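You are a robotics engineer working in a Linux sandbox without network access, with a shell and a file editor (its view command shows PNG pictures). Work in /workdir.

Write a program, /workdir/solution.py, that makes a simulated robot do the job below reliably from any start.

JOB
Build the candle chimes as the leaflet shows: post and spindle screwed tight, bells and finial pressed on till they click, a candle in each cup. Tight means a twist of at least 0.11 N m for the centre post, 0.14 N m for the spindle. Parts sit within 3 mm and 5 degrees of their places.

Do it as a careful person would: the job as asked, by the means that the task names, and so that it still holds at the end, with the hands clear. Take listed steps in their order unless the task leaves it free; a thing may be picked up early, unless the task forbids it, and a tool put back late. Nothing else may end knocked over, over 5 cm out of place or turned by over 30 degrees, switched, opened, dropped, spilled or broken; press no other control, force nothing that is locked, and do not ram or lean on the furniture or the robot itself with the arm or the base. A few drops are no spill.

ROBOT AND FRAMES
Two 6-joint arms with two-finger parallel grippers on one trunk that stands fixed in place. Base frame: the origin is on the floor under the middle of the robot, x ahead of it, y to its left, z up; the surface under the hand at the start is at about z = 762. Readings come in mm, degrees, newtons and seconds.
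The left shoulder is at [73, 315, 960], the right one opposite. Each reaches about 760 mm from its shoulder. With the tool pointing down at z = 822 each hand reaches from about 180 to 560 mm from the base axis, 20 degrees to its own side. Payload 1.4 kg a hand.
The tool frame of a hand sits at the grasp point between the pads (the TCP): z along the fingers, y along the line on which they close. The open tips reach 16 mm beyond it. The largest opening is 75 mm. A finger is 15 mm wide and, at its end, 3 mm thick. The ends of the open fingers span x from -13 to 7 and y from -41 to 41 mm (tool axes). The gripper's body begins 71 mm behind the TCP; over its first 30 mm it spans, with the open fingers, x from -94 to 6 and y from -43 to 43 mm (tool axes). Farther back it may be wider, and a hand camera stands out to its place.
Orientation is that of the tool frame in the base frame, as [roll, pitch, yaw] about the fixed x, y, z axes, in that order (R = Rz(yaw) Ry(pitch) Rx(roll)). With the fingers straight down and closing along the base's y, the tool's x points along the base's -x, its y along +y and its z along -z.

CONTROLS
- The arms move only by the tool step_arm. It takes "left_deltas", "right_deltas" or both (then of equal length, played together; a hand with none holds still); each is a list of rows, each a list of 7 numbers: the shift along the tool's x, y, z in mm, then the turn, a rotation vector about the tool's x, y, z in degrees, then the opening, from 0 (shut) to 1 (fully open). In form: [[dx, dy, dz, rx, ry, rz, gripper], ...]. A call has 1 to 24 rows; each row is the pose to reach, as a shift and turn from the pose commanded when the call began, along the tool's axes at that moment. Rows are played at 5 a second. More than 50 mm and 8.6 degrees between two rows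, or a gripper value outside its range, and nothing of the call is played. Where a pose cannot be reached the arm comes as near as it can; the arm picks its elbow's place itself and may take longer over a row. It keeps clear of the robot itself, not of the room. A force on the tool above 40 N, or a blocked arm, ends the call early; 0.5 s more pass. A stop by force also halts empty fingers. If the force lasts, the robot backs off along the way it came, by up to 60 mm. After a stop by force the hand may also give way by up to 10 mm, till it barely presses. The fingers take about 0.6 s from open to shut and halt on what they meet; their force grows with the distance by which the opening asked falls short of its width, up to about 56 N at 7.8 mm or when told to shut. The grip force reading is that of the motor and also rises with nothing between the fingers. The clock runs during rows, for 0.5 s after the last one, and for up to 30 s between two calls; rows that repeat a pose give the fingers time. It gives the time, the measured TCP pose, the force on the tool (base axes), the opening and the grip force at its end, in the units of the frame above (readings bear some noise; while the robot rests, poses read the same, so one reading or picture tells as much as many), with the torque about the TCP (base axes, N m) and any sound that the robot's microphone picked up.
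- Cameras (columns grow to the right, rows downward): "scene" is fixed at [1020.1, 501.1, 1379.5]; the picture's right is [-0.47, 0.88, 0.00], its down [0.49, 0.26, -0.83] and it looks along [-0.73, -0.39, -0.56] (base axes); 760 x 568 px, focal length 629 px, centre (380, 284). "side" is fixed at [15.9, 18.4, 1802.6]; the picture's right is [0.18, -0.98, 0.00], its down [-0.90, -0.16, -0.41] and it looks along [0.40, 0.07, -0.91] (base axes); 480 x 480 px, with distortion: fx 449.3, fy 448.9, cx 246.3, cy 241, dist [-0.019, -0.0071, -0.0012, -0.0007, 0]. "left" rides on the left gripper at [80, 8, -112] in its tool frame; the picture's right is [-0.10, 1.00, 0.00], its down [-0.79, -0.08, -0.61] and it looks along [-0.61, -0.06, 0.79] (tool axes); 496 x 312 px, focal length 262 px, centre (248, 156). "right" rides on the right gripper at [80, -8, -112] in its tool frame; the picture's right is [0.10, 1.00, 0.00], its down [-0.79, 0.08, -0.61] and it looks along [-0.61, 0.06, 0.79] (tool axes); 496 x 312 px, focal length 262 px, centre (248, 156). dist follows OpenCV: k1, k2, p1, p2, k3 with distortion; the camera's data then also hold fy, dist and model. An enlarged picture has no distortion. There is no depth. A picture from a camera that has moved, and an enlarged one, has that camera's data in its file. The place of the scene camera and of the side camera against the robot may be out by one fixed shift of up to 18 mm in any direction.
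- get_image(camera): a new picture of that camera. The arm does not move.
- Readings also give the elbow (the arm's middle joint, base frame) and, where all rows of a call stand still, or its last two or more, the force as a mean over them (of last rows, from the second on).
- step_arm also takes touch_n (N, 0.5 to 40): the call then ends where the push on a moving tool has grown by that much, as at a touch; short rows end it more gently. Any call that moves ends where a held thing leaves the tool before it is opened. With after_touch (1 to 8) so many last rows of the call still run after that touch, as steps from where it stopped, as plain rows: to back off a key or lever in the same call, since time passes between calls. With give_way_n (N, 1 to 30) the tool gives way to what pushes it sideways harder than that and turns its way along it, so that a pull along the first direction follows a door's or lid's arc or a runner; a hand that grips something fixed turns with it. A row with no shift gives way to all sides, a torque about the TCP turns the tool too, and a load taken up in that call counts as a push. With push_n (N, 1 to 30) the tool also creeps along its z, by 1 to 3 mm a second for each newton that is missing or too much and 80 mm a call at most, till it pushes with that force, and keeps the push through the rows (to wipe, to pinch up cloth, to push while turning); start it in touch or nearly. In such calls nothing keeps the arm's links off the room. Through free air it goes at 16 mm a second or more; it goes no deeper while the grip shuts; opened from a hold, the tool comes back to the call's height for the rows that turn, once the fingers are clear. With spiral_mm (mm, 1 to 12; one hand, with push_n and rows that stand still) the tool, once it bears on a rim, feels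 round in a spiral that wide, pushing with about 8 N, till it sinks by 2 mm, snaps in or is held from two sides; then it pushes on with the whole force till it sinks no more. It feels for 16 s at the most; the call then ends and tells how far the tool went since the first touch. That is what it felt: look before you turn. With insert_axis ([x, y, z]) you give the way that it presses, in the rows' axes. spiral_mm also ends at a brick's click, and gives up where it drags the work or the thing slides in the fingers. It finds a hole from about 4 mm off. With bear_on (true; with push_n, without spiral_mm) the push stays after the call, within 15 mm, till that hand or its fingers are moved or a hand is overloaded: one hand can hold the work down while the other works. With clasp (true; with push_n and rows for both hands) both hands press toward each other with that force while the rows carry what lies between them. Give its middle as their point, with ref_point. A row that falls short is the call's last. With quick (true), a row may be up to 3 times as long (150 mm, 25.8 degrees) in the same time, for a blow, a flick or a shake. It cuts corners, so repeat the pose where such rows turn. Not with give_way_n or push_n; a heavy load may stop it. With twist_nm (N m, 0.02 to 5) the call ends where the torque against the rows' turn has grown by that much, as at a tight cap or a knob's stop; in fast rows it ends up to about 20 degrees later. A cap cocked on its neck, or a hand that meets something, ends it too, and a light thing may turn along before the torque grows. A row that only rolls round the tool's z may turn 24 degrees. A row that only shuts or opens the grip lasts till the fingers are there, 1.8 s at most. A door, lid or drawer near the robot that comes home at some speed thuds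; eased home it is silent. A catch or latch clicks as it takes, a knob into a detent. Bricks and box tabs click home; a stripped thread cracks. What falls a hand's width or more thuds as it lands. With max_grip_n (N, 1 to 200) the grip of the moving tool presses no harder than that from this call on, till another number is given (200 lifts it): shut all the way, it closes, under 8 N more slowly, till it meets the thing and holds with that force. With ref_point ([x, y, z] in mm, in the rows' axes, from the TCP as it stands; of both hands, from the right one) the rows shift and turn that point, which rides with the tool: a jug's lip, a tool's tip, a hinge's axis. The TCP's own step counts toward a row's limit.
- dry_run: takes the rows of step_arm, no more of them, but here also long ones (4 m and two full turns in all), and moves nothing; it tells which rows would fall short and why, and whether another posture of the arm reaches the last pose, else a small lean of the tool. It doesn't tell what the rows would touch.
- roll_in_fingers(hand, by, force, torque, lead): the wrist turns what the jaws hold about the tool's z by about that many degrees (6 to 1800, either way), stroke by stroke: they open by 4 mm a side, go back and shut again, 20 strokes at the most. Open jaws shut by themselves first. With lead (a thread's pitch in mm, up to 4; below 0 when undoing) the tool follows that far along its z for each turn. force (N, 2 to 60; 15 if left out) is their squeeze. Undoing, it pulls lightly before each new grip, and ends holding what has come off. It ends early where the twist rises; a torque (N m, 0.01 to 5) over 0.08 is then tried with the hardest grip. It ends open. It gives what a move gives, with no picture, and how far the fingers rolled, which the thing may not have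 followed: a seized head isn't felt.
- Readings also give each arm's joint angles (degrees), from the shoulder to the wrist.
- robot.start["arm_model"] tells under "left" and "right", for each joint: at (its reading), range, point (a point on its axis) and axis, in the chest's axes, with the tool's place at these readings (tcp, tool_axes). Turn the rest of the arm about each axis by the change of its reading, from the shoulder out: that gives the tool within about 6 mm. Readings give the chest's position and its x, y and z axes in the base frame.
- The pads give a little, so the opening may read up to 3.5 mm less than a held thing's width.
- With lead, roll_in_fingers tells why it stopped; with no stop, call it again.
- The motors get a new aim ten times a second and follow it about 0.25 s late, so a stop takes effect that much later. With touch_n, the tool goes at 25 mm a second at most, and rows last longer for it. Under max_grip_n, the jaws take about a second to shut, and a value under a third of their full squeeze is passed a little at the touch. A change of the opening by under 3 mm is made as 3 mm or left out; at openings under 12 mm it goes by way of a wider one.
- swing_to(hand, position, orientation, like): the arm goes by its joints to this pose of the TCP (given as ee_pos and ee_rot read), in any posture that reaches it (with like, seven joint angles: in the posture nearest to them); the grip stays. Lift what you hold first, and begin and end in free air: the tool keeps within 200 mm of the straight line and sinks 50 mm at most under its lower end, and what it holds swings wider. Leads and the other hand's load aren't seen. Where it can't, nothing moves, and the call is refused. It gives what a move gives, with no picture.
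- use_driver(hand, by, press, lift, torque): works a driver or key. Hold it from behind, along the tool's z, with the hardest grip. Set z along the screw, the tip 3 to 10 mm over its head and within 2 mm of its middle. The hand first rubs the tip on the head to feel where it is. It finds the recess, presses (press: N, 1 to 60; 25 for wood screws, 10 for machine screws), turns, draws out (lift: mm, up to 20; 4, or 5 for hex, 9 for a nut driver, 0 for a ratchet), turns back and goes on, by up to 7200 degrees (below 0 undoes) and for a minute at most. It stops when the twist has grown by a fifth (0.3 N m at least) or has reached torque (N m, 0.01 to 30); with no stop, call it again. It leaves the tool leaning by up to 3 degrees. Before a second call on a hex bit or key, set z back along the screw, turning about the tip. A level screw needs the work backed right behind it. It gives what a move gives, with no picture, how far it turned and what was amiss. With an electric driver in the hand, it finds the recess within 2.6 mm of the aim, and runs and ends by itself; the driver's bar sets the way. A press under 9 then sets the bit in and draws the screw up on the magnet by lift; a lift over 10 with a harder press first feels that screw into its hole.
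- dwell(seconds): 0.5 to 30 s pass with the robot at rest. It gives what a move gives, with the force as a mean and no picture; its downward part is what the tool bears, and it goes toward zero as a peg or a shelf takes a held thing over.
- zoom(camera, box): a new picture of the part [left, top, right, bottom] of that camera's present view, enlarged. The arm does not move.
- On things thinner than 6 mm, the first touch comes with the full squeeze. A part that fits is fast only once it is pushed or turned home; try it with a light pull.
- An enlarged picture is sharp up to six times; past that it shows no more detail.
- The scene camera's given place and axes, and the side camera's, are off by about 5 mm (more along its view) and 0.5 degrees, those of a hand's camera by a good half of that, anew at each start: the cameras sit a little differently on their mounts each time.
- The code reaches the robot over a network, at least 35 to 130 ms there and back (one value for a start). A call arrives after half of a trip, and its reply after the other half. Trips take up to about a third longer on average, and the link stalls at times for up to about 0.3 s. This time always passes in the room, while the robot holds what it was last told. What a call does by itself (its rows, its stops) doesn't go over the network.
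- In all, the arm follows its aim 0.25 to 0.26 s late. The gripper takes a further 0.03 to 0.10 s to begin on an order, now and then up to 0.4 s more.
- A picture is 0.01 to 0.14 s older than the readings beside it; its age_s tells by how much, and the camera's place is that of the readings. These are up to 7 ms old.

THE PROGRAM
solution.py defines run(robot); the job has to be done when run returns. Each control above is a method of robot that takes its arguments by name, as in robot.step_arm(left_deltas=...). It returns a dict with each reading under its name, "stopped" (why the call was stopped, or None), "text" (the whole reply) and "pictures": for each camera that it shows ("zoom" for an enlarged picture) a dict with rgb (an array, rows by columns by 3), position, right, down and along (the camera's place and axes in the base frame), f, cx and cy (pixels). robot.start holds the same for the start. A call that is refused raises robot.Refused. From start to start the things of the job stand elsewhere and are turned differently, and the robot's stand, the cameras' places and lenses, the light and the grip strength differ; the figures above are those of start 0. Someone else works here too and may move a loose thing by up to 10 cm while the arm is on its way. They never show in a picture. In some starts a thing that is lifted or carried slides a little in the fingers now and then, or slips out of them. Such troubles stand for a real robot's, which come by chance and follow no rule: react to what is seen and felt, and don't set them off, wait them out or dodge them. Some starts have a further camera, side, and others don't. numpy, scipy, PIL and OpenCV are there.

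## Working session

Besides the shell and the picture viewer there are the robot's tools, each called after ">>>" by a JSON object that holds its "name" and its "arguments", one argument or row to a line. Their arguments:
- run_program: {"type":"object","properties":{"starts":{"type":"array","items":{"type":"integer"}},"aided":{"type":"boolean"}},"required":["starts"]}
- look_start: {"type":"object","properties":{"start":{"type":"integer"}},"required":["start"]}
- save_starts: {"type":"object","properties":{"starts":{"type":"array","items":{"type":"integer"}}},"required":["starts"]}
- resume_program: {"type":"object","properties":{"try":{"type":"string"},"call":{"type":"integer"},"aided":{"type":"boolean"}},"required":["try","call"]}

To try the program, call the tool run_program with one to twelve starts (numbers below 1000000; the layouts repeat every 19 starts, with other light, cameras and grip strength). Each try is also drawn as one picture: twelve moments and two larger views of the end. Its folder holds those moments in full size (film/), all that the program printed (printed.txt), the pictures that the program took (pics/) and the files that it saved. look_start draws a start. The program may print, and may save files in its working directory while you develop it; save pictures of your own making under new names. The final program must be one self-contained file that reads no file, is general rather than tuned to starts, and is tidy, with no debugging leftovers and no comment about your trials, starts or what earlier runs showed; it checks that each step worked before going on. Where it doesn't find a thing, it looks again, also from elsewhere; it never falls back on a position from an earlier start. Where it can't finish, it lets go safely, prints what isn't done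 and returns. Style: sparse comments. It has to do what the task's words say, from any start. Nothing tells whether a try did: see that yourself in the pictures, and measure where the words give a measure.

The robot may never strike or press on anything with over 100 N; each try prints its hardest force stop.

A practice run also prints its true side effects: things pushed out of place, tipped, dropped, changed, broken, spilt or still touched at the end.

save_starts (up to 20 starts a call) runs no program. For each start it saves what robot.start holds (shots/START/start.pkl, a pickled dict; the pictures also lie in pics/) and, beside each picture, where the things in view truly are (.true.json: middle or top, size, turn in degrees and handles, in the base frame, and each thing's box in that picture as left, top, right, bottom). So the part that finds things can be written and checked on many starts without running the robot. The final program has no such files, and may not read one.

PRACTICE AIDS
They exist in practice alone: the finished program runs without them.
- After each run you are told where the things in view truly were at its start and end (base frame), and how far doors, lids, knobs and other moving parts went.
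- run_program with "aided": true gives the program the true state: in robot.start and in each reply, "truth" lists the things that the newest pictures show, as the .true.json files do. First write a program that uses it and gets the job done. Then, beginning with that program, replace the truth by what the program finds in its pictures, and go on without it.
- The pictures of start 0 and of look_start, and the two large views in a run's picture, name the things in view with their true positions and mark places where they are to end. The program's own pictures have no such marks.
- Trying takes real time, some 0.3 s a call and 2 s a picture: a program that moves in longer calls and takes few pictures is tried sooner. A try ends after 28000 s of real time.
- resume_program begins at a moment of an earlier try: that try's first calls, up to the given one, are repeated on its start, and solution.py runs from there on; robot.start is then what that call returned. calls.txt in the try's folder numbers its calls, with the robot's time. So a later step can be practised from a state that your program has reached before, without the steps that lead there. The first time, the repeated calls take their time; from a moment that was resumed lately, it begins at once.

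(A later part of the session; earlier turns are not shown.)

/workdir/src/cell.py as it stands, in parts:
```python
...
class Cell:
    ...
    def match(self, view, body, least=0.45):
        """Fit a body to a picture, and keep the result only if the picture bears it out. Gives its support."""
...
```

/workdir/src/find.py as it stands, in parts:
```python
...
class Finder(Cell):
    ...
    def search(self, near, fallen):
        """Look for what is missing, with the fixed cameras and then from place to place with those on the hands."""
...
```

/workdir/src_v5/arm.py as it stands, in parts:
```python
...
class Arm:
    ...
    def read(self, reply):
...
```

View /tmp/m.png

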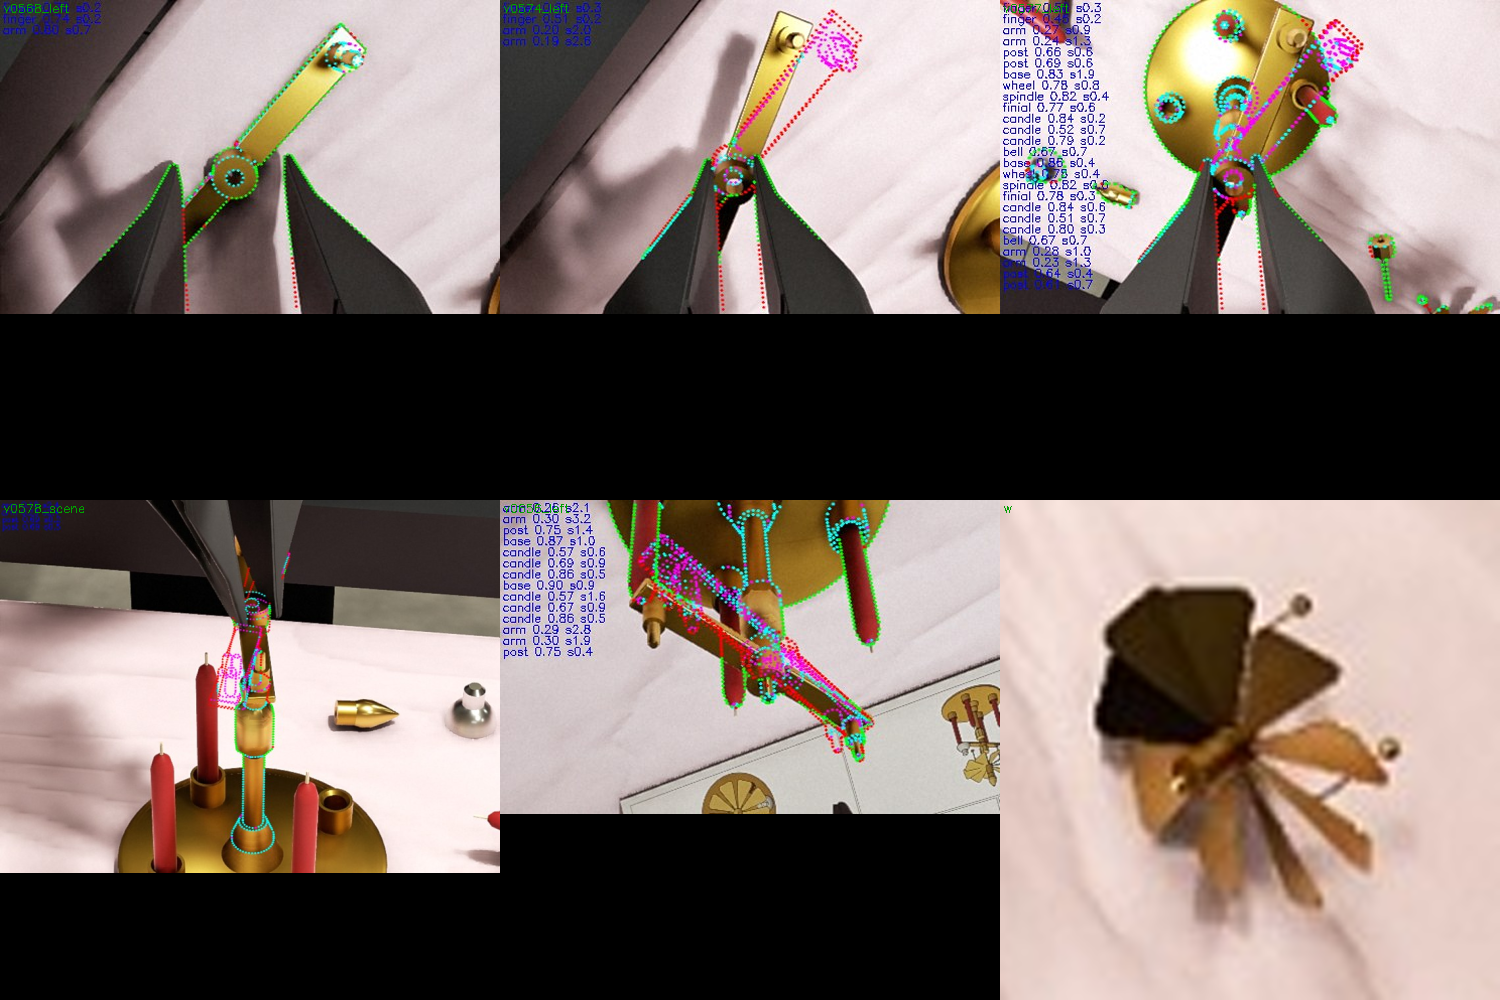

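```bash
cd /workdir && python3 - <<'E'
import re,glob
for f in sorted(glob.glob('runs/02[3-9]_*/log.txt')+glob.glob('runs/03*/log.txt')):
    L=open(f).read().split('\n'); yaw=None; opt=None
    for i,l in enumerate(L):
        if l.startswith('BELIEF'):
            m=re.search(r' arm -?\d+,-?\d+,(\d+) y(-?\d+)',l)
            if m: yaw=int(m.group(2)); z=int(m.group(1))
        if l.startswith(' OPTION'): opt=re.findall(r"lean (\d+) toward (-?\d+)",l)
        if re.match(r'-- grasp \w+ arm',l) and opt and yaw is not None:
            op=None; hand=''
            for k in range(i,min(i+40,len(L))):
                m=re.search(r'max_gr=\d+ .* op([\d.]+)',L[k])
                if m and op is None: op=m.group(1); nxt=' '.join(x.strip()[:60] for x in L[k+1:k+5] if '@' in x or 'in hand' in x)
                if L[k].startswith(' in hand'): break
            if z<800: print(f[5:16],'rel %4d'%((int(opt[0][1])-yaw+90)%180-90),'lean',opt[0][0],'op',op,nxt[:130])
E
```

```text
023_start11 rel  -59 lean 0 op 16.4 @435 right: fing 53/0.0 fing 68/0.0 arm 81/0.4 in hand 0.9,-0.3,1.0 tilt 0.3 yaw -7
023_start11 rel  -29 lean 12 op 16.4 @435 right: fing 53/0.0 fing 68/0.0 arm 81/0.4 in hand 0.9,-0.3,1.0 tilt 0.3 yaw -7
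023_start11 rel  -59 lean 30 op 16.6 @462 right: fing 69/0.0 fing 80/0.0 arm 66/0.5 arm 66/0.6 in hand -0.1,0.3,0.8 tilt 0.3 yaw -0
023_start13 rel    1 lean 15 op 17.3 @397 left: fing 67/0.0 fing 72/0.0 arm 90/0.5 in hand 0.1,0.0,0.8 tilt 0.1 yaw 0
023_start17 rel   30 lean 30 op 16.1 @489 left: fing 65/0.0 fing 81/0.0 arm 84/0.4 in hand -0.2,-0.0,0.8 tilt 0.2 yaw 8
023_start18 rel  -60 lean 12 op 17.5 @505 right: fing 69/0.0 fing 44/0.0 arm 62!3/2.0 arm 54!3/1. in hand 2.3,-3.8,0.5 tilt 1.0 yaw -14
023_start18 rel   30 lean 15 op 17.3 @535 left: fing 49/0.0 fing 75/0.0 arm 82/0.2 in hand -0.0,-0.1,0.4 tilt 0.1 yaw 0
023_start2/ rel  -59 lean 12 op None @535 left: fing 49/0.0 fing 75/0.0 arm 82/0.2 in hand -0.0,-0.1,0.4 tilt 0.1 yaw 0
023_start2/ rel  -59 lean 12 op 16.5 @429 right: fing 69/0.0 fing 52/0.0 arm 75/0.3 in hand 0.0,0.0,-0.0 tilt 0.1 yaw 0
023_start3/ rel  -89 lean 15 op 17.3 @411 left: fing 30/0.0 fing 29/0.0 arm 10/1.2 arm 10/2.3 chart left @412 @412 left: arm 10/0.6 arm 8/1.1 arm 10/1.5 arm 6/0.7
023_start5/ rel    1 lean 15 op 17.3 @388 left: fing 71/0.0 fing 80/0.0 arm 87/0.5 in hand -0.5,0.1,0.0 tilt 0.2 yaw 0
023_start7/ rel  -29 lean 30 op 16.2 @504 right: fing 79/0.0 fing 60/0.0 arm 84/0.3 in hand -0.5,0.5,1.9 tilt 0.4 yaw -6
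023_start9/ rel   30 lean 15 op 16.2 @462 right: fing 80/0.0 fing 71/0.0 arm 79/1.0 in hand 0.4,0.2,1.0 tilt 0.2 yaw 6
028_start33 rel   16 lean 30 op 16.6 @414 right: fing 87/0.1 fing 58/0.0 arm 90/0.3 in hand 1.2,0.3,1.6 tilt 0.1 yaw -0
028_start35 rel   16 lean 30 op 16.2 @443 left: fing 70/0.0 fing 69/0.0 arm 87/0.6 in hand -1.1,-0.2,2.2 tilt 0.2 yaw -5
028_start36 rel   15 lean 30 op 16.8 @419 left: fing 80/0.0 fing 85/0.0 arm 66/0.1 arm 65/0.3 in hand 0.9,0.2,0.2 tilt 0.2 yaw -0
028_start39 rel   16 lean 15 op 16.6 @415 right: fing 79/0.1 fing 53/0.0 arm 86/0.5 in hand -0.2,0.0,0.9 tilt 0.2 yaw -0
028_start40 rel  -59 lean 12 op 16.5 @476 right: fing 77/0.1 fing 42/0.0 arm 79/0.7 in hand 0.1,-0.2,-0.2 tilt 0.3 yaw 0
028_start43 rel   16 lean 15 op 17.1 @423 left: fing 65/0.0 fing 55/0.0 arm 83!4/1.2 in hand -0.3,0.1,4.4 tilt 0.4 yaw 5
028_start45 rel  -14 lean 30 op 16.1 @583 right: fing 89/0.0 fing 57/0.0 arm 83/1.2 in hand -1.4,0.8,0.5 tilt 0.9 yaw 6
028_start48 rel   14 lean 15 op 16.4 @425 right: fing 71/0.0 fing 63/0.0 arm 81/0.6 in hand 1.0,0.4,1.5 tilt 0.2 yaw -5
029_start38 rel  -14 lean 15 op 16.4 @434 left: fing 50/0.0 fing 69/0.0 arm 85/0.3 in hand 0.5,-0.2,1.0 tilt 0.3 yaw 1
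029_start41 rel  -45 lean 12 op 17.0 @515 right: fing 61/0.0 fing 49/0.0 arm 64/1.5 arm 69/1.7 in hand 2.6,-2.4,0.1 tilt 0.8 yaw -9
029_start42 rel  -15 lean 15 op 16.5 @411 left: fing 46/0.0 fing 68/0.0 arm 81/0.7 in hand -1.0,0.5,3.2 tilt 0.6 yaw 2
029_start44 rel   16 lean 30 op 16.2 @436 left: fing 62/0.0 fing 77/0.0 arm 85/0.7 in hand -2.5,-0.5,3.2 tilt 0.5 yaw -6
029_start46 rel   15 lean 30 op 16.5 @471 left: fing 55/0.0 fing 68/0.0 arm 84/0.9 in hand 0.1,0.4,3.1 tilt 0.7 yaw -1
029_start53 rel   16 lean 15 op 16.2 @415 right: fing 78/0.0 fing 53/0.0 arm 81/0.6 in hand 0.2,0.1,1.0 tilt 0.2 yaw -6
029_start59 rel  -59 lean 12 op 17.0 @425 right: fing 67/0.0 fing 41/0.0 arm 73/2.2 in hand 1.9,-3.1,0.2 tilt 0.5 yaw -4
029_start68 rel  -89 lean 0 op 17.1 @454 right: fing 75/0.0 fing 45/0.0 arm 88/1.1 in hand 0.1,-0.3,-0.7 tilt 0.6 yaw -0
029_start68 rel   46 lean 15 op 16.8 @487 left: fing 61/0.0 fing 59/0.0 arm 82/1.7 in hand -1.9,-0.4,2.8 tilt 0.4 yaw 1
030_start51 rel  -14 lean 15 op 16.4 @579 left: fing 68/0.0 fing 77/0.0 arm 65/0.9 arm 67/1.2 in hand -0.7,0.2,1.3 tilt 0.8 yaw 8
030_start51 rel  -14 lean 15 op 16.4 @610 left: fing 69/0.0 fing 78/0.0 arm 56!3/1.4 arm 60/1.8 in hand 0.0,0.1,-0.1 tilt 0.8 yaw 7
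030_start52 rel  -15 lean 15 op 16.6 @583 left: fing 60/0.0 fing 76/0.0 arm 83/0.3 in hand 1.2,-0.5,1.7 tilt 0.4 yaw 0
030_start52 rel   60 lean 42 op 16.4 @620 right: fing 83/0.1 fing 45/0.0 arm 84/1.0 in hand 0.3,0.3,0.9 tilt 1.0 yaw -5
030_start52 rel   45 lean 15 op 16.6 @651 left: fing 65/0.0 fing 80/0.0 arm 83/0.3 in hand -1.0,-0.0,3.0 tilt 0.8 yaw 0
030_start54 rel   16 lean 30 op 16.3 @455 left: fing 66/0.0 fing 82/0.0 arm 85/0.6 in hand -0.6,0.1,1.2 tilt 0.5 yaw -8
030_start55 rel   15 lean 30 op 16.6 @560 left: fing 58/0.0 fing 78/0.0 arm 75/0.3 in hand -0.2,-0.1,1.1 tilt 0.1 yaw -0
030_start55 rel   89 lean 0 op 7.8 @594 right: fing 66/0.0 fing 24/0.0 arm 78/2.2 in hand -0.2,0.2,0.2 tilt 0.6 yaw -2
030_start56 rel   45 lean 12 op 16.3 @574 left: fing 60/0.0 fing 51/0.0 arm 20/1.1 arm 19/3.5 chart left @575 @575 left: arm 21/3.8 arm 18/1.5 arm 16/3.6 arm 23/1.9
```

```bash
cd /workdir && ls && wc -l src/*.py && cat mk.sh && cat exp/cfg.py exp/drop.py && cat dev.py
```

```text
cks
dev.py
exp
fing.npy
mk.sh
order.txt
par.json
pics
runs
shots
solution.py
src
src_old
src_v2
src_v3
src_v4
src_v5
start0
tools
   187 src/arm.py
   109 src/belief.py
   316 src/cell.py
   332 src/find.py
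    98 src/geom.py
   374 src/handle.py
   409 src/job.py
    69 src/parts.py
   139 src/shape.py
   202 src/sight.py
  2235 total
#!/bin/bash
# usage: mk.sh [extra files...]  builds solution.py
cd /workdir; : > solution.py
for f in $(cat order.txt); do [ -f src/$f.py ] && { cat src/$f.py; printf '\n\n'; } >> solution.py; done
for f in "$@"; do cat $f >> solution.py; printf '\n\n' >> solution.py; done
python3 - <<'P'
s=open('/workdir/solution.py').read().rstrip()+'\n'; open('/workdir/solution.py','w').write(s); compile(s,'s','exec')
P
UNTIL=99
NO_SIDE=lambda st: int(abs(st['left_ee_pos'][0])*10)%3==0
UNTIL=99
NO_SIDE=lambda st: int(abs(st['left_ee_pos'][0])*10)%3==0
DROP={'post':.8,'candle':.4,'arm':.8,'spindle':.8,'bell':.6,'wheel':.8,'finial':.8}
def HOOK(job):
    rng=np.random.default_rng(int(abs(job.robot.start['left_ee_pos'][1])*10)); done=set(); left={}
    lift,grasp=Handler.lift,Handler.grasp; flag=[False]
    def l(s,arm,part,G):
        flag[0]=True
        try: return lift(s,arm,part,G)
        finally: flag[0]=False
    def g(s,arm,part,G):
        grasp(s,arm,part,G); left.clear()
        if flag[0] and part not in done:
            done.add(part)
            if rng.random()<DROP.get(part.name,0): left[arm]=int(rng.integers(4,17))
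    Handler.lift,Handler.grasp=l,g
    call=Cell.call
    def c(s,name,**a):
        for arm in list(left):
            k=arm.name+'_deltas'
            if arm.held is None: left.clear()
            elif name=='step_arm' and k in a:
                rows=[list(r) for r in a[k]]
                if left[arm]>=len(rows): left[arm]-=len(rows); continue
                j=left.pop(arm); rows=(rows+[list(rows[-1]) for _ in range(3)])[:min(24,j+2)]
                for r in rows[max(0,j-1):]: r[6]=(arm.opening+14)/75
                say('DROP',arm.held.name,'from',arm.held.middle())
                r=call(s,name,**{k:rows}); r=call(s,name,**{k:[[0]*7]*3}); s.anchor(arm,r)
                r['stopped']='the held thing left the tool; the commanded pose is now the measured one'; return r
        return call(s,name,**a)
    Cell.call=c
    while True:
        try: job.build(_STEPS); say('DONE'); state(job); raise _Enough()
        except Trouble as e:
            st=[x for x in _STEPS if x.part not in job.done]
            say('GAVE UP',repr(e),st and st[0].text,'#%d'%_N[0]); tell(job)
            if not st or st[0].part.name in('post','spindle','wheel','arm'): raise
            job.withdraw(); job.done.add(st[0].part)
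            for p in job.missing(): job.parts.remove(p)
import pickle as _pk, sys as _sys, types as _ty, os as _os, time as _time, traceback as _tb
np.set_printoptions(suppress=True,linewidth=200,precision=1)
_LOG=open('log.txt','w')
_OPEN=[None]
def say(*a,key=None):
    if key is None or key!=_OPEN[0]: print(file=_LOG); key and print(key,end=' ',file=_LOG)
    _OPEN[0]=key; print(*a,end=' ',file=_LOG,flush=True)
_DUMP=open('calls.pkl','wb'); _N=[0]; _T=[0.]
def _short(a): return ' '.join(('%s=%s'%(k[:6],v) if not k.endswith('deltas') else '%s%d %.1fmm %.1fd g%.0f'%(k[0].upper(),len(v),np.linalg.norm(v[-1][:3]),np.linalg.norm(v[-1][3:6]),75*v[-1][6])) for k,v in a.items() if k not in('box','insert_axis','position','orientation','like') and v is not None)
_call=Cell.call
def _c(s,name,**a):
    try: r=_call(s,name,**a)
    except Trouble as e: say('  REFUSED',name,e); raise
    _N[0]+=1
    if 'truth' in r: s.truth=r['truth']
    if name not in('zoom','get_image'): _pk.dump((_N[0],name,a,{k:v for k,v in r.items() if k not in('pictures','truth')}),_DUMP); _DUMP.flush()
    if name=='dry_run':
        if 'fall short' in r['text']: say('  #%d dry_run'%_N[0],r['text'][:260].replace('\n',' '))
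    elif name not in('zoom','get_image'):
        h=[x for x in s.arms if x.name+'_deltas' in a or a.get('hand')==x.name]
        x=h[0] if h else s.arms[1]; _T[0]=r['time_s']
        std={'stops so far','time_s','stopped','text','pictures','truth','chest position','chest axes'}
        extra={k:v for k,v in r.items() if k not in std and not k.startswith('stopped') and not k.startswith(('left_','right_')) and 'joints allow' not in k}
        say('  #%d t%.0f %s > %.1f %.1f %.1f F%.0f,%.0f,%.0f M%.2f op%.1f sq%.0f %s %s'%(_N[0],r['time_s'],_short(a),*x.tool()[:3,3],*x.force,x.torque[2],x.opening,x.squeeze,(r['stopped'] or '').replace('stopped in ','').replace(' hand)',')')[:90],extra or ''))
    return r
Cell.call=_c
_reg=register
def register(belief,view,body,bodies):
    before=inv(view.camera.world())@body.world(); t=_reg(belief,view,body,bodies)
    if not hasattr(view,'im'):
        view.im=np.ascontiguousarray(view.rgb[...,::-1]).copy(); view.n=_N[0]; view.k=0
    if t is not None:
        uv=view.pixels(apply(body.world(),t.local))[0]
        for p,k,o in zip(uv,t.agreement(),t.outer):
            c=((0,255,0) if o else (255,255,0)) if k>.4 else ((0,0,255) if o else (255,0,255))
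            cv2.circle(view.im,tuple(np.round(p*8).astype(int)),6,c,-1,cv2.LINE_AA,3)
        d=gap(before,inv(view.camera.world())@body.world())
        view.k+=1; cv2.putText(view.im,'%s %.2f s%.1f'%(body.name,t.support(),t.surprise),(2,11*view.k),0,.38,(255,0,0))
        say('%s %.0f%s/%.1f'%(body.name[:4],100*t.support(),'!%.0f'%t.surprise if t.surprise>3 else '',d[0]),key='   @%d %s:'%(view.n,view.camera.name))
    cv2.imwrite('v%04d_%s.jpg'%(view.n,view.camera.name),view.im,[1,88])
    return t
def _wrap(cls,name,before=None,after=None):
    f=getattr(cls,name)
    def g(s,*a,**k):
        if before: before(s,*a,**k)
        t=_time.process_time(); r=f(s,*a,**k)
        if after: after(s,r,_time.process_time()-t,*a,**k)
        return r
    setattr(cls,name,g)
def _gd(G):
    z=G[:3,2]; return 'lean %.0f toward %.0f'%(180-tilt(G),heading(G[:3,1])-90)
def _off(T): return '%.1f,%.1f,%.1f tilt %.1f yaw %.0f'%(*T[:3,3],tilt(T),heading(T[:3,0]))
_wrap(Chart,'guesses',after=lambda s,r,t,fam,*a: say(' guess %s %s cpu%.1f'%(fam[0].name,'%.2f at %s'%(r[0][0],r[0][1][:3,3]) if r else None,t)))
_wrap(Finder,'confirm',after=lambda s,r,t,ch,p,*a: say(' confirm',p.name,r,p.middle() if r else ''))
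_wrap(Finder,'chart',after=lambda s,r,t,c: (say(' chart',c,'@%d'%_N[0]),cv2.imwrite('c%04d_%s.jpg'%(_N[0],c),r.view.rgb[...,::-1],[1,90])))
_wrap(Cell,'route',after=lambda s,r,t,a,g,m: (r is None or len(r)>2 or t>1) and say(' route',a.name,r and len(r),'cpu%.1f'%t))
_wrap(Job,'lean',after=lambda s,r,t,p: say(' LEAN',p.name,'%.1f'%r))
_wrap(Finder,'sweep',before=lambda s,t: say('SWEEP',t))
_wrap(Handler,'choose',after=lambda s,r,t,*o: say(' OPTION cpu%.0f:'%t,r and '%.0f %s %s'%(r[0],r[1].name,[(_gd(T),T[:3,3]) for T,_ in r.stops])))
for _n in('take','grasp','move','put_aside','release','check','approach'): _wrap(Handler,_n,before=lambda s,*a,_n=_n,**k: say('-- %s'%_n,*[x.name for x in a if hasattr(x,'name')]))
for _n in('enter','start_thread','screw','press','stays','tighten','trace','inspect'): _wrap(Job,_n,before=lambda s,*a,_n=_n,**k: say('-- %s'%_n,*[x.name for x in a if hasattr(x,'name')]))
_wrap(Handler,'lift',after=lambda s,r,t,a,p,G: say(' in hand',_off(G@p.T)))
_wrap(Handler,'refit',after=lambda s,r,t,a: say(' REFIT',r,a.held.name,'pad in part %s cpu%.1f'%(apply(inv(a.held.T),PAD),t),'lean %.0f'%(180-tilt(inv(a.held.T)))))
_wrap(Job,'hover',after=lambda s,r,t,a,h,l,z: say(' hover',_off(offset(a.held,h,l))))
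_wrap(Handler,'sink',after=lambda s,r,t,a,h,l: say(' sunk',_off(offset(a.held,h,l))))
_wrap(Job,'tighten',after=lambda s,r,t,*a: say(' tight',r))
_wrap(Job,'verify',after=lambda s,r,t,a,p,spot,z: say(' VERIFIED',p.name,_off(offset(p,s.holder(p),pose([*spot,z])))))
_wrap(Job,'recover',before=lambda s,e: say('TROUBLE',repr(e),'t%.0f #%d'%(_T[0],_N[0]),' <'.join('%s:%d'%(f.name,f.lineno) for f in _tb.extract_tb(e.__traceback__)[::-1] if f.name!='g')))
_NAMES={'chime base':'base','centre post':'post','bell arm':'arm','vane wheel':'wheel','spindle':'spindle','flame finial':'finial','bell':'bell','chime candle':'candle','candle rack':'rack','leaflet':'leaflet'}
def tell(s,names=None):
    for o in getattr(s,'truth',None) or []:
        n=_NAMES.get(o['name'])
        if n and (names is None or n in names): say('%s %d,%d,%d y%d t%d f%d;'%(n,*o['centre'],o['yaw'],o['tilt'],o['foot_top_z'][0]),key='    TRUE')
def state(s):
    for p in s.things: say('%s %d,%d,%d y%d t%d;'%(p.name,*p.middle(),heading(p.world()[:3,0]),tilt(p.world())),key='BELIEF')
_mod=_ty.ModuleType('devmod'); _sys.modules['devmod']=_mod
def _register_types():
    for k,v in list(globals().items()):
        if isinstance(v,type) and v.__module__ in(__name__,'builtins','devmod') and v.__qualname__==k and k[0]!='_':
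            try: v.__module__='devmod'; setattr(_mod,k,v)
            except TypeError: pass
def checkpoint(s,tag,extra=None):
    _register_types()
    r=s.robot; s.robot=None; fr=s.frames; s.frames={k:copy.copy(v) for k,v in fr.items()}
    for v in s.frames.values(): v.rgb=v.colour=v.tint=None
    _pk.dump((_N[0],s,extra),open('ck_%s.pkl'%tag,'wb')); s.robot=r; s.frames=fr; say('CHECKPOINT',tag,'call',_N[0],'t%.0f cpu%.0f'%(_T[0],_time.process_time()))
def resume(robot,path):
    _register_types()
    _N[0],s,extra=_pk.load(open(path,'rb')); s.robot=robot; s.shapes=make_shapes()
    for b in s.parts: b.shape=s.shapes[b.name]
    s.stand.shape=Shape(20).box(*STAND, DARK, False).box((-40, -40, 858), (40, 40, 1500), DARK, False); vars(s).setdefault('cups',{}); [vars(a).setdefault('refused',[]) for a in s.arms]
    if 'left_ee_pos' in robot.start:
        for a in s.arms: a.read(robot.start)
    return s,extra
RESUME=None; NO_SIDE=lambda st: False; UNTIL=99; HOOK=None; _STEPS=[]; _SEEN=set()
class _Enough(Exception): pass
def _before(s,st):
    k=[x.text for x in _STEPS].index(st.text)
    if k not in _SEEN: _SEEN.add(k); state(s); checkpoint(s,str(k),(k,[x.spot for x in _STEPS]))
    if k>=UNTIL: raise _Enough()
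    say('STEP',k,st.text)
_wrap(Job,'perform',before=_before)
def run(robot):
    try:
        if RESUME:
            job,(k0,spots)=resume(robot,RESUME)
        else:
            if NO_SIDE(robot.start): robot.start['pictures'].pop('side',None); say('NO SIDE')
            job=Job(robot); job.survey(); spots=None
        _STEPS[:]=job.steps()
        if spots is not None: _STEPS[:]=[st._replace(spot=c) for st,c in zip(_STEPS,spots)]
        if HOOK: HOOK(job)
        job.build(_STEPS)
        say('DONE'); state(job)
    except _Enough: pass
    except Trouble as e:
        say('STOPPED',repr(e),_tb.format_exc()); print('stopped',e)
    except Exception:
        say('CRASH',_tb.format_exc()); print('crash',_tb.format_exc()[-300:]); return
    job.withdraw(); import resource; say('END t%.0f cpu%.0f MB%d'%(_T[0],_time.process_time(),resource.getrusage(0).ru_maxrss/1024))
_wrap(Job,'verify',after=lambda s,r,t,a,p,spot,z: tell(s,[p.name]))
_wrap(Job,'recover',after=lambda s,r,t,e: (tell(s),state(s)))
```

```bash
cd /workdir && cat src/geom.py src/shape.py src/parts.py
```

```text
import collections
import contextlib
import copy
import itertools
import re

import numpy as np
import cv2
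from scipy.ndimage import maximum_filter1d
from scipy.spatial import ConvexHull, cKDTree
from scipy.spatial.transform import Rotation

TABLE = 762.0
UP = np.array([0.0, 0.0, 1.0])


def unit(v):
    v = np.asarray(v, float)
    return v / max(np.linalg.norm(v), 1e-12)


def rot(vector):
    return cv2.Rodrigues(np.asarray(vector, float).reshape(3))[0]


def rotvec(R):
    return Rotation.from_matrix(R).as_rotvec()


def yaw_rot(degrees):
    return rot(UP * np.radians(degrees))


def skew(v):
    return np.array([[0, -v[2], v[1]], [v[2], 0, -v[0]], [-v[1], v[0], 0]])


def angle_about(axis, a, b):
    return np.arctan2(np.cross(a, b) @ axis, a @ b - (a @ axis) * (b @ axis))


def pose(p=(0, 0, 0), R=None):
    T = np.eye(4)
    T[:3, 3] = p
    if R is not None:
        T[:3, :3] = R
    return T


def inv(T):
    return pose(-T[:3, :3].T @ T[:3, 3], T[:3, :3].T)


def apply(T, points):
    return np.asarray(points, float) @ T[:3, :3].T + T[:3, 3]


def shifted(T, v):
    return pose(T[:3, 3] + v, T[:3, :3])


def wrap(a, period=360.0):
    return (a + period / 2) % period - period / 2


def heading(v):
    return float(np.degrees(np.arctan2(v[1], v[0])))


def level(degrees):
    return np.array([np.cos(np.radians(degrees)), np.sin(np.radians(degrees)), 0.0])


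def tool_rot(yaw, pitch=0.0):
    """Fingers down with the camera behind them, leaned by pitch toward the heading yaw."""
    return yaw_rot(yaw) @ rot([0, -np.radians(pitch), 0]) @ np.diag([-1.0, 1.0, -1.0])


def gap(A, B):
    """The distance (mm) and the angle (degrees) between two poses."""
    return np.linalg.norm(A[:3, 3] - B[:3, 3]), np.degrees(np.linalg.norm(rotvec(A[:3, :3].T @ B[:3, :3])))


def blend(A, B, t):
    return pose(A[:3, 3] + t * (B[:3, 3] - A[:3, 3]), rot(t * rotvec(B[:3, :3] @ A[:3, :3].T)) @ A[:3, :3])


def turned_about(T, point, vector):
    R = rot(vector)
    return pose(point - R @ point, R) @ T


def tilt(T):
    return float(np.degrees(np.arccos(np.clip(T[2, 2], -1, 1))))


def spun(T, yaws):
    return [T @ pose(R=yaw_rot(yaw)) for yaw in yaws]
BRASS, WAX, STEEL, DARK, WOOD, PAPER = range(6)


class Shape:
    """A rigid union of turned and flat-sided solids, with the edges that they show."""

    def __init__(self, grain=5.0):
        self.grain = grain
        self.cloud = np.zeros((0, 3))
        self.cones = np.zeros((0, 7))
        self.rings = np.zeros((0, 11))
        self.lines = np.zeros((0, 14))
        self.hulls = []
        self.corners = np.zeros((0, 3))

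    def turned(self, profile, stuff, at=(0.0, 0.0), drawn=True):
        """The profile (r, z) runs from the bottom outward and up; where it runs down it is a bore."""
        p = np.array(profile, float)
        d = np.diff(p, axis=0)
        normal = np.c_[d[:, 1], -d[:, 0]] / np.linalg.norm(d, axis=1)[:, None]
        for a, b in zip(p[:-1], p[1:]):
            if b[1] > a[1]:
                self.cones = np.vstack([self.cones, [*at, a[1], b[1], a[0], b[0], stuff + (0 if drawn else 0.25)]])
        for i in range(1, len(p) - 1 if drawn else 0):
            sharp = normal[i - 1] @ normal[i] < 0.86
            sunk = 7.0 if d[i - 1, 1] < 0 else 0.0
            self.rings = np.vstack([self.rings, [*at, p[i, 1], p[i, 0], *normal[i - 1], *normal[i], sharp, sunk, stuff]])
        for a, b in zip(p[:-1], p[1:]):
            for r, z in np.linspace(a, b, int(np.linalg.norm(b - a) / self.grain) + 2):
                around = np.linspace(0, 360, int(2 * np.pi * r / self.grain) + 3, endpoint=False)
                self.scatter([level(t) * r + [*at, z] for t in around])
        ring = np.array([level(a) for a in range(0, 360, 30)])
        self.corners = np.vstack([self.corners] + [ring * r + [*at, z] for r, z in p])
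        return self

    def convex(self, points, stuff, drawn=True):
        hull = ConvexHull(points)
        eq, pts = hull.equations, hull.points
        bounds = np.vstack([np.c_[np.eye(3), -pts.max(0)], np.c_[-np.eye(3), pts.min(0)]])
        self.hulls.append((np.unique(np.round(np.vstack([eq, bounds]), 4), axis=0), stuff))
        self.corners = np.vstack([self.corners, pts[hull.vertices]])
        for triangle in pts[hull.simplices]:
            n = int(np.ptp(triangle, axis=0).max() / self.grain * 1.3) + 1
            self.scatter(np.array([(i, j, n - i - j) for i in range(n + 1) for j in range(n + 1 - i)]) @ triangle / n)
        for i, others in enumerate(hull.neighbors if drawn else []):
            for j in others:
                bend = eq[i, :3] @ eq[j, :3]
                if j > i and bend < 0.9995:
                    a, b = np.intersect1d(hull.simplices[i], hull.simplices[j])
                    self.lines = np.vstack([self.lines, [*pts[a], *pts[b], *eq[i, :3], *eq[j, :3], bend < 0.6, stuff]])
        return self

    def scatter(self, points):
        cloud = np.vstack([self.cloud, points])
        self.cloud = cloud[np.unique(np.round(cloud / self.grain * 1.2), axis=0, return_index=True)[1]]

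    def distance(self, points):
        """A lower bound of the distance from the flat-sided solids to the nearest point."""
        low, high = self.corners.min(0), self.corners.max(0)
        points = points[np.all((points > low - 45) & (points < high + 45), axis=1)]
        if not len(points):
            return 45.0
        return min(45.0, *((points @ planes[:, :3].T + planes[:, 3]).max(1).min() for planes, _ in self.hulls))

    def box(self, low, high, stuff, drawn=True):
        return self.convex(list(itertools.product(*zip(low, high))), stuff, drawn)

    def edges(self, eye, step):
        """Rows of point, direction, outward normal (zero on a crease), depth to skip and stuff."""
        out = [np.zeros((0, 11))]
        if len(self.rings):
            count = np.clip(np.round(self.rings[:, 3] * 2 * np.pi / step), 6, 240).astype(int)
            g, t = spread(self.rings, count)
            radial = np.c_[np.cos(2 * np.pi * t), np.sin(2 * np.pi * t), 0 * t]
            p = g[:, :3] + radial * g[:, 3:4]
            n1, n2 = (radial * g[:, k:k + 1] + UP * g[:, k + 1:k + 2] for k in (4, 6))
            out.append(seen_edges(eye, p, np.cross(UP, radial), n1, n2, g[:, 8], g[:, 9], g[:, 10]))
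        if len(self.lines):
            length = np.linalg.norm(self.lines[:, 3:6] - self.lines[:, :3], axis=1)
            g, t = spread(self.lines, np.clip(np.round(length / step), 0, 60).astype(int))
            d = g[:, 3:6] - g[:, :3]
            out.append(seen_edges(eye, g[:, :3] + d * t[:, None], d, g[:, 6:9], g[:, 9:12], g[:, 12], 0 * t, g[:, 13]))
        c = self.cones[self.cones[:, 6] % 1 == 0]
        if len(c):
            slope = (c[:, 5] - c[:, 4]) / (c[:, 3] - c[:, 2])
            away = eye[:2] - c[:, :2]
            cos = (c[:, 4] + slope * (eye[2] - c[:, 2])) / np.maximum(np.hypot(*away.T), 1e-6)
            count = np.round(np.hypot(c[:, 3] - c[:, 2], c[:, 5] - c[:, 4]) / step).clip(1, 60).astype(int)
            for side in (1, -1):
                angle = np.arctan2(away[:, 1], away[:, 0]) + side * np.arccos(cos.clip(-1, 1))
                g, t = spread(np.c_[c, slope, angle], count * (np.abs(cos) < 1))
                radial = np.c_[np.cos(g[:, 8]), np.sin(g[:, 8]), 0 * t]
                d = radial * (g[:, 5:6] - g[:, 4:5]) + UP * (g[:, 3:4] - g[:, 2:3])
                p = g[:, :3] + radial * g[:, 4:5] + d * t[:, None]
                out.append(np.c_[p, d, radial - UP * g[:, 7:8], 0 * t, g[:, 6]])
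        return np.vstack(out)

    def hits(self, a, b, shrink=0.15):
        """Which kinds of stuff (as bits) each segment from a to b passes through."""
        bits = np.zeros(len(a), int)
        d = b - a
        middle = (self.corners.min(0) + self.corners.max(0)) / 2
        reach = np.linalg.norm(self.corners - middle, axis=1).max() + abs(shrink)
        t = (((middle - a) * d).sum(1) / (d * d).sum(1)).clip(0, 1)
        near = np.flatnonzero(np.linalg.norm(a + d * t[:, None] - middle, axis=1) < reach)
        if not len(near):
            return bits
        a, d = a[near], d[near]
        if len(self.cones):
            c = self.cones.T[:, None, :]
            x, y, z, dx, dy = a[:, :1] - c[0], a[:, 1:2] - c[1], a[:, 2:], d[:, :1], d[:, 1:2]
            dz = np.where(np.abs(d[:, 2:]) < 1e-6, 1e-6, d[:, 2:])
            t0, t1 = (c[2] + 0.02 - z) / dz, (c[3] - 0.02 - z) / dz
            t0, t1 = np.maximum(np.minimum(t0, t1), 0), np.minimum(np.maximum(t0, t1), 1)
            slope = (c[5] - c[4]) / (c[3] - c[2])
            r, dr = c[4] - shrink + slope * (z - c[2]), slope * dz
            qa, qb, qc = dx * dx + dy * dy - dr * dr, x * dx + y * dy - r * dr, x * x + y * y - r * r
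            inside = np.zeros(t0.shape, bool)
            for t in (t0, t1, np.clip(-qb / np.where(np.abs(qa) < 1e-9, 1e-9, qa), t0, t1)):
                inside |= (qa * t + 2 * qb) * t + qc < 0
            bits[near] |= np.bitwise_or.reduce((inside & (t1 > t0)) << c[6].astype(int), axis=1)
        for planes, stuff in self.hulls:
            gap, rate = a @ planes[:, :3].T + planes[:, 3] + shrink, d @ planes[:, :3].T
            t = -gap / np.where(np.abs(rate) < 1e-9, 1e-9, rate)
            enter = np.where(rate <= -1e-9, t, 0).max(1).clip(0, None)
            leave = np.where(rate > -1e-9, t, 1).min(1).clip(None, 1)
            bits[near] |= (leave > enter) << stuff
        return bits


def spread(rows, count):
    index = np.repeat(np.arange(len(rows)), count)
    return rows[index], (np.arange(len(index)) - (np.cumsum(count) - count)[index] + 0.5) / count[index]


def seen_edges(eye, p, d, n1, n2, sharp, sunk, stuff):
    f1, f2 = ((n * (eye - p)).sum(1) > 0 for n in (n1, n2))
    rim = f1 != f2
    return np.c_[p, d, (n1 + n2) * rim[:, None], sunk, stuff][rim | (f1 & f2 & (sharp > 0))]
CUP_RADIUS, PEG_RADIUS, STRIKER_RADIUS = 55.4, 58.2, 35.0
PAD = np.array([-1.5, 0.0, 7.5])
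STAND = np.array([[-80.0, -435.0, 798.0], [163.0, 435.0, 858.0]])


def octagon(corner, z):
    return [level(22.5 + 45 * k) * corner + UP * z for k in range(8)]


def make_shapes():
    """Each part stands on z = 0 with its axis along z."""
    base = Shape(7).turned([(0, 1.5), (78, 1.5), (78, 7.3), (74, 9.3), (18, 9.3), (12, 21.6), (2.9, 21.6), (2.9, 32.2),
                            (2, 33.2), (0, 33.2)], BRASS).turned([(66, 0), (66, 1.5)], DARK, drawn=False)
    for k in range(4):
        base.turned([(12, 9.3), (10.4, 9.3), (10.4, 27.5), (8.6, 27.5), (6.8, 25.3), (6.8, 9.3)], BRASS,
                    level(45 + 90 * k)[:2] * CUP_RADIUS)
    post = Shape().turned([(0, 0), (12, 0), (12, 3), (8, 14), (5.8, 14), (5.8, 68.4)], BRASS)
    post.convex(octagon(6.2, 67.4) + octagon(10.6, 71.4) + octagon(10.6, 95) + octagon(6.4, 101.2), BRASS)
    post.turned([(6, 101.2), (8, 115.2), (2.9, 115.2), (2.9, 136), (2, 137), (0, 137)], BRASS)
    arm = Shape(4).turned([(0, 0), (9, 0), (9, 11.8), (3.4, 11.8), (3.4, 0)], BRASS)
    for s in (1, -1):
        arm.box((s * 8.4, -6.6, 0), (s * 66, 6.6, 3.7), BRASS)
        arm.turned([(6, 3.7), (4.3, 3.7), (4.3, 16), (2.3, 16), (2.3, 24.4), (1.3, 26.4), (0, 26.4)], BRASS,
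                   (s * PEG_RADIUS, 0))
    wheel = Shape().turned([(0, 50), (8, 50), (8, 78.2), (2.5, 78.2), (2.5, 87), (1.3, 89), (0, 89)], BRASS)
    vane = np.array([(x, s * y, z) for x, y in ((7, 1.5), (54.5, 16.2), (62.2, 15.2), (64.2, 11.2))
                     for s in (1, -1) for z in (-0.5, 0.5)]) @ rot([np.radians(25), 0, 0]).T
    for k in range(9):
        wheel.convex(vane @ yaw_rot(40 * k).T + UP * 52, BRASS)
    for k in range(3):
        wheel.turned([(0, 0), (2, 0), (3.6, 3), (3.6, 5.5), (1, 9), (1, 51)], BRASS, level(120 * k)[:2] * STRIKER_RADIUS)
    spindle = Shape(4).convex(octagon(11.3, 0) + octagon(11.3, 16), BRASS).turned([(9.9, 16), (2.5, 21)], BRASS)
    spindle.turned([(2, 21), (2, 75.8), (0.3, 80)], STEEL)
    finial = Shape(4).turned([(0, 0), (8, 0), (8, 12.2), (9.5, 18.2), (8.6, 24), (6.3, 30), (3.5, 36), (0.3, 41.8)], BRASS)
    bell = Shape().turned([(0, 0), (17, 0), (16.2, 4), (13.6, 9), (11.2, 13), (7, 15.8), (7, 27), (4, 30), (0, 30)], STEEL)
    candle = Shape().turned([(0, 0), (5.6, 0), (6.1, 20), (6.1, 89.5), (4.5, 96.5), (1.5, 100), (0, 100)], WAX)
    candle.scatter([UP * 107])
    rack = Shape(9).box((-95, -23.5, 0), (95, 23.5, 26), WOOD)
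    leaflet = Shape(20).convex([(x, y, z) for x in (-210, 210) for y, z in ((-96, 0), (-93, 0), (54, 265), (57, 264))], PAPER)
    leaflet.convex([(x, y, z) for x in (-200, 200) for y, z in ((-90, 0), (96, 0), (10, 175))], PAPER, drawn=False)
    return dict(base=base, post=post, arm=arm, wheel=wheel, spindle=spindle, finial=finial, bell=bell, candle=candle,
                rack=rack, leaflet=leaflet)


def make_finger(side):
    """Sections along z: front x, back x, inner y, outer y at the front and at the back."""
    sections = [[(front, side * inner, z), (front, side * t1, z), (back, side * inner, z), (back, side * t2, z)]
                for z, front, back, inner, t1, t2 in ((14.3, 5.9, -6.7, 0, 2.5, 2.6), (-13.4, 6.9, -29.4, 0, 6.6, 9),
                                                      (-37, 7, -57, 0, 16.5, 17), (-47, 7, -101, 0, 20.7, 21),
                                                      (-64, 7, -101, 0, 26, 22))]
    finger = Shape(9)
    for k in range(4):
        finger.convex(sections[k] + sections[k + 1], DARK, drawn=k < 2)
    finger.lines = finger.lines[~np.isclose(finger.lines[:, 2], finger.lines[:, 5]) | (finger.lines[:, 2] > 0)]
    finger.lines[:, 12] = 0
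    return finger


def make_palm(camera_y):
    palm = Shape(16).box((-94, -52, -90), (7, 52, -65), DARK, False).box((-78, -34, -200), (-12, 34, -90), DARK, False)
    return palm.box((-12, -8, -134), (80, 8, -116), DARK, False).box(
        (72, camera_y - 16, -142), (104, camera_y + 16, -104), DARK, False)


def make_link(a, b, across, width):
    along = unit(b - a)
    ends = (a - along * width, b + along * width)
    return Shape(22).convex([p + (across * s + np.cross(along, across) * t) * width
                             for p in ends for s in (1, -1) for t in (1, -1)], DARK, False)
```

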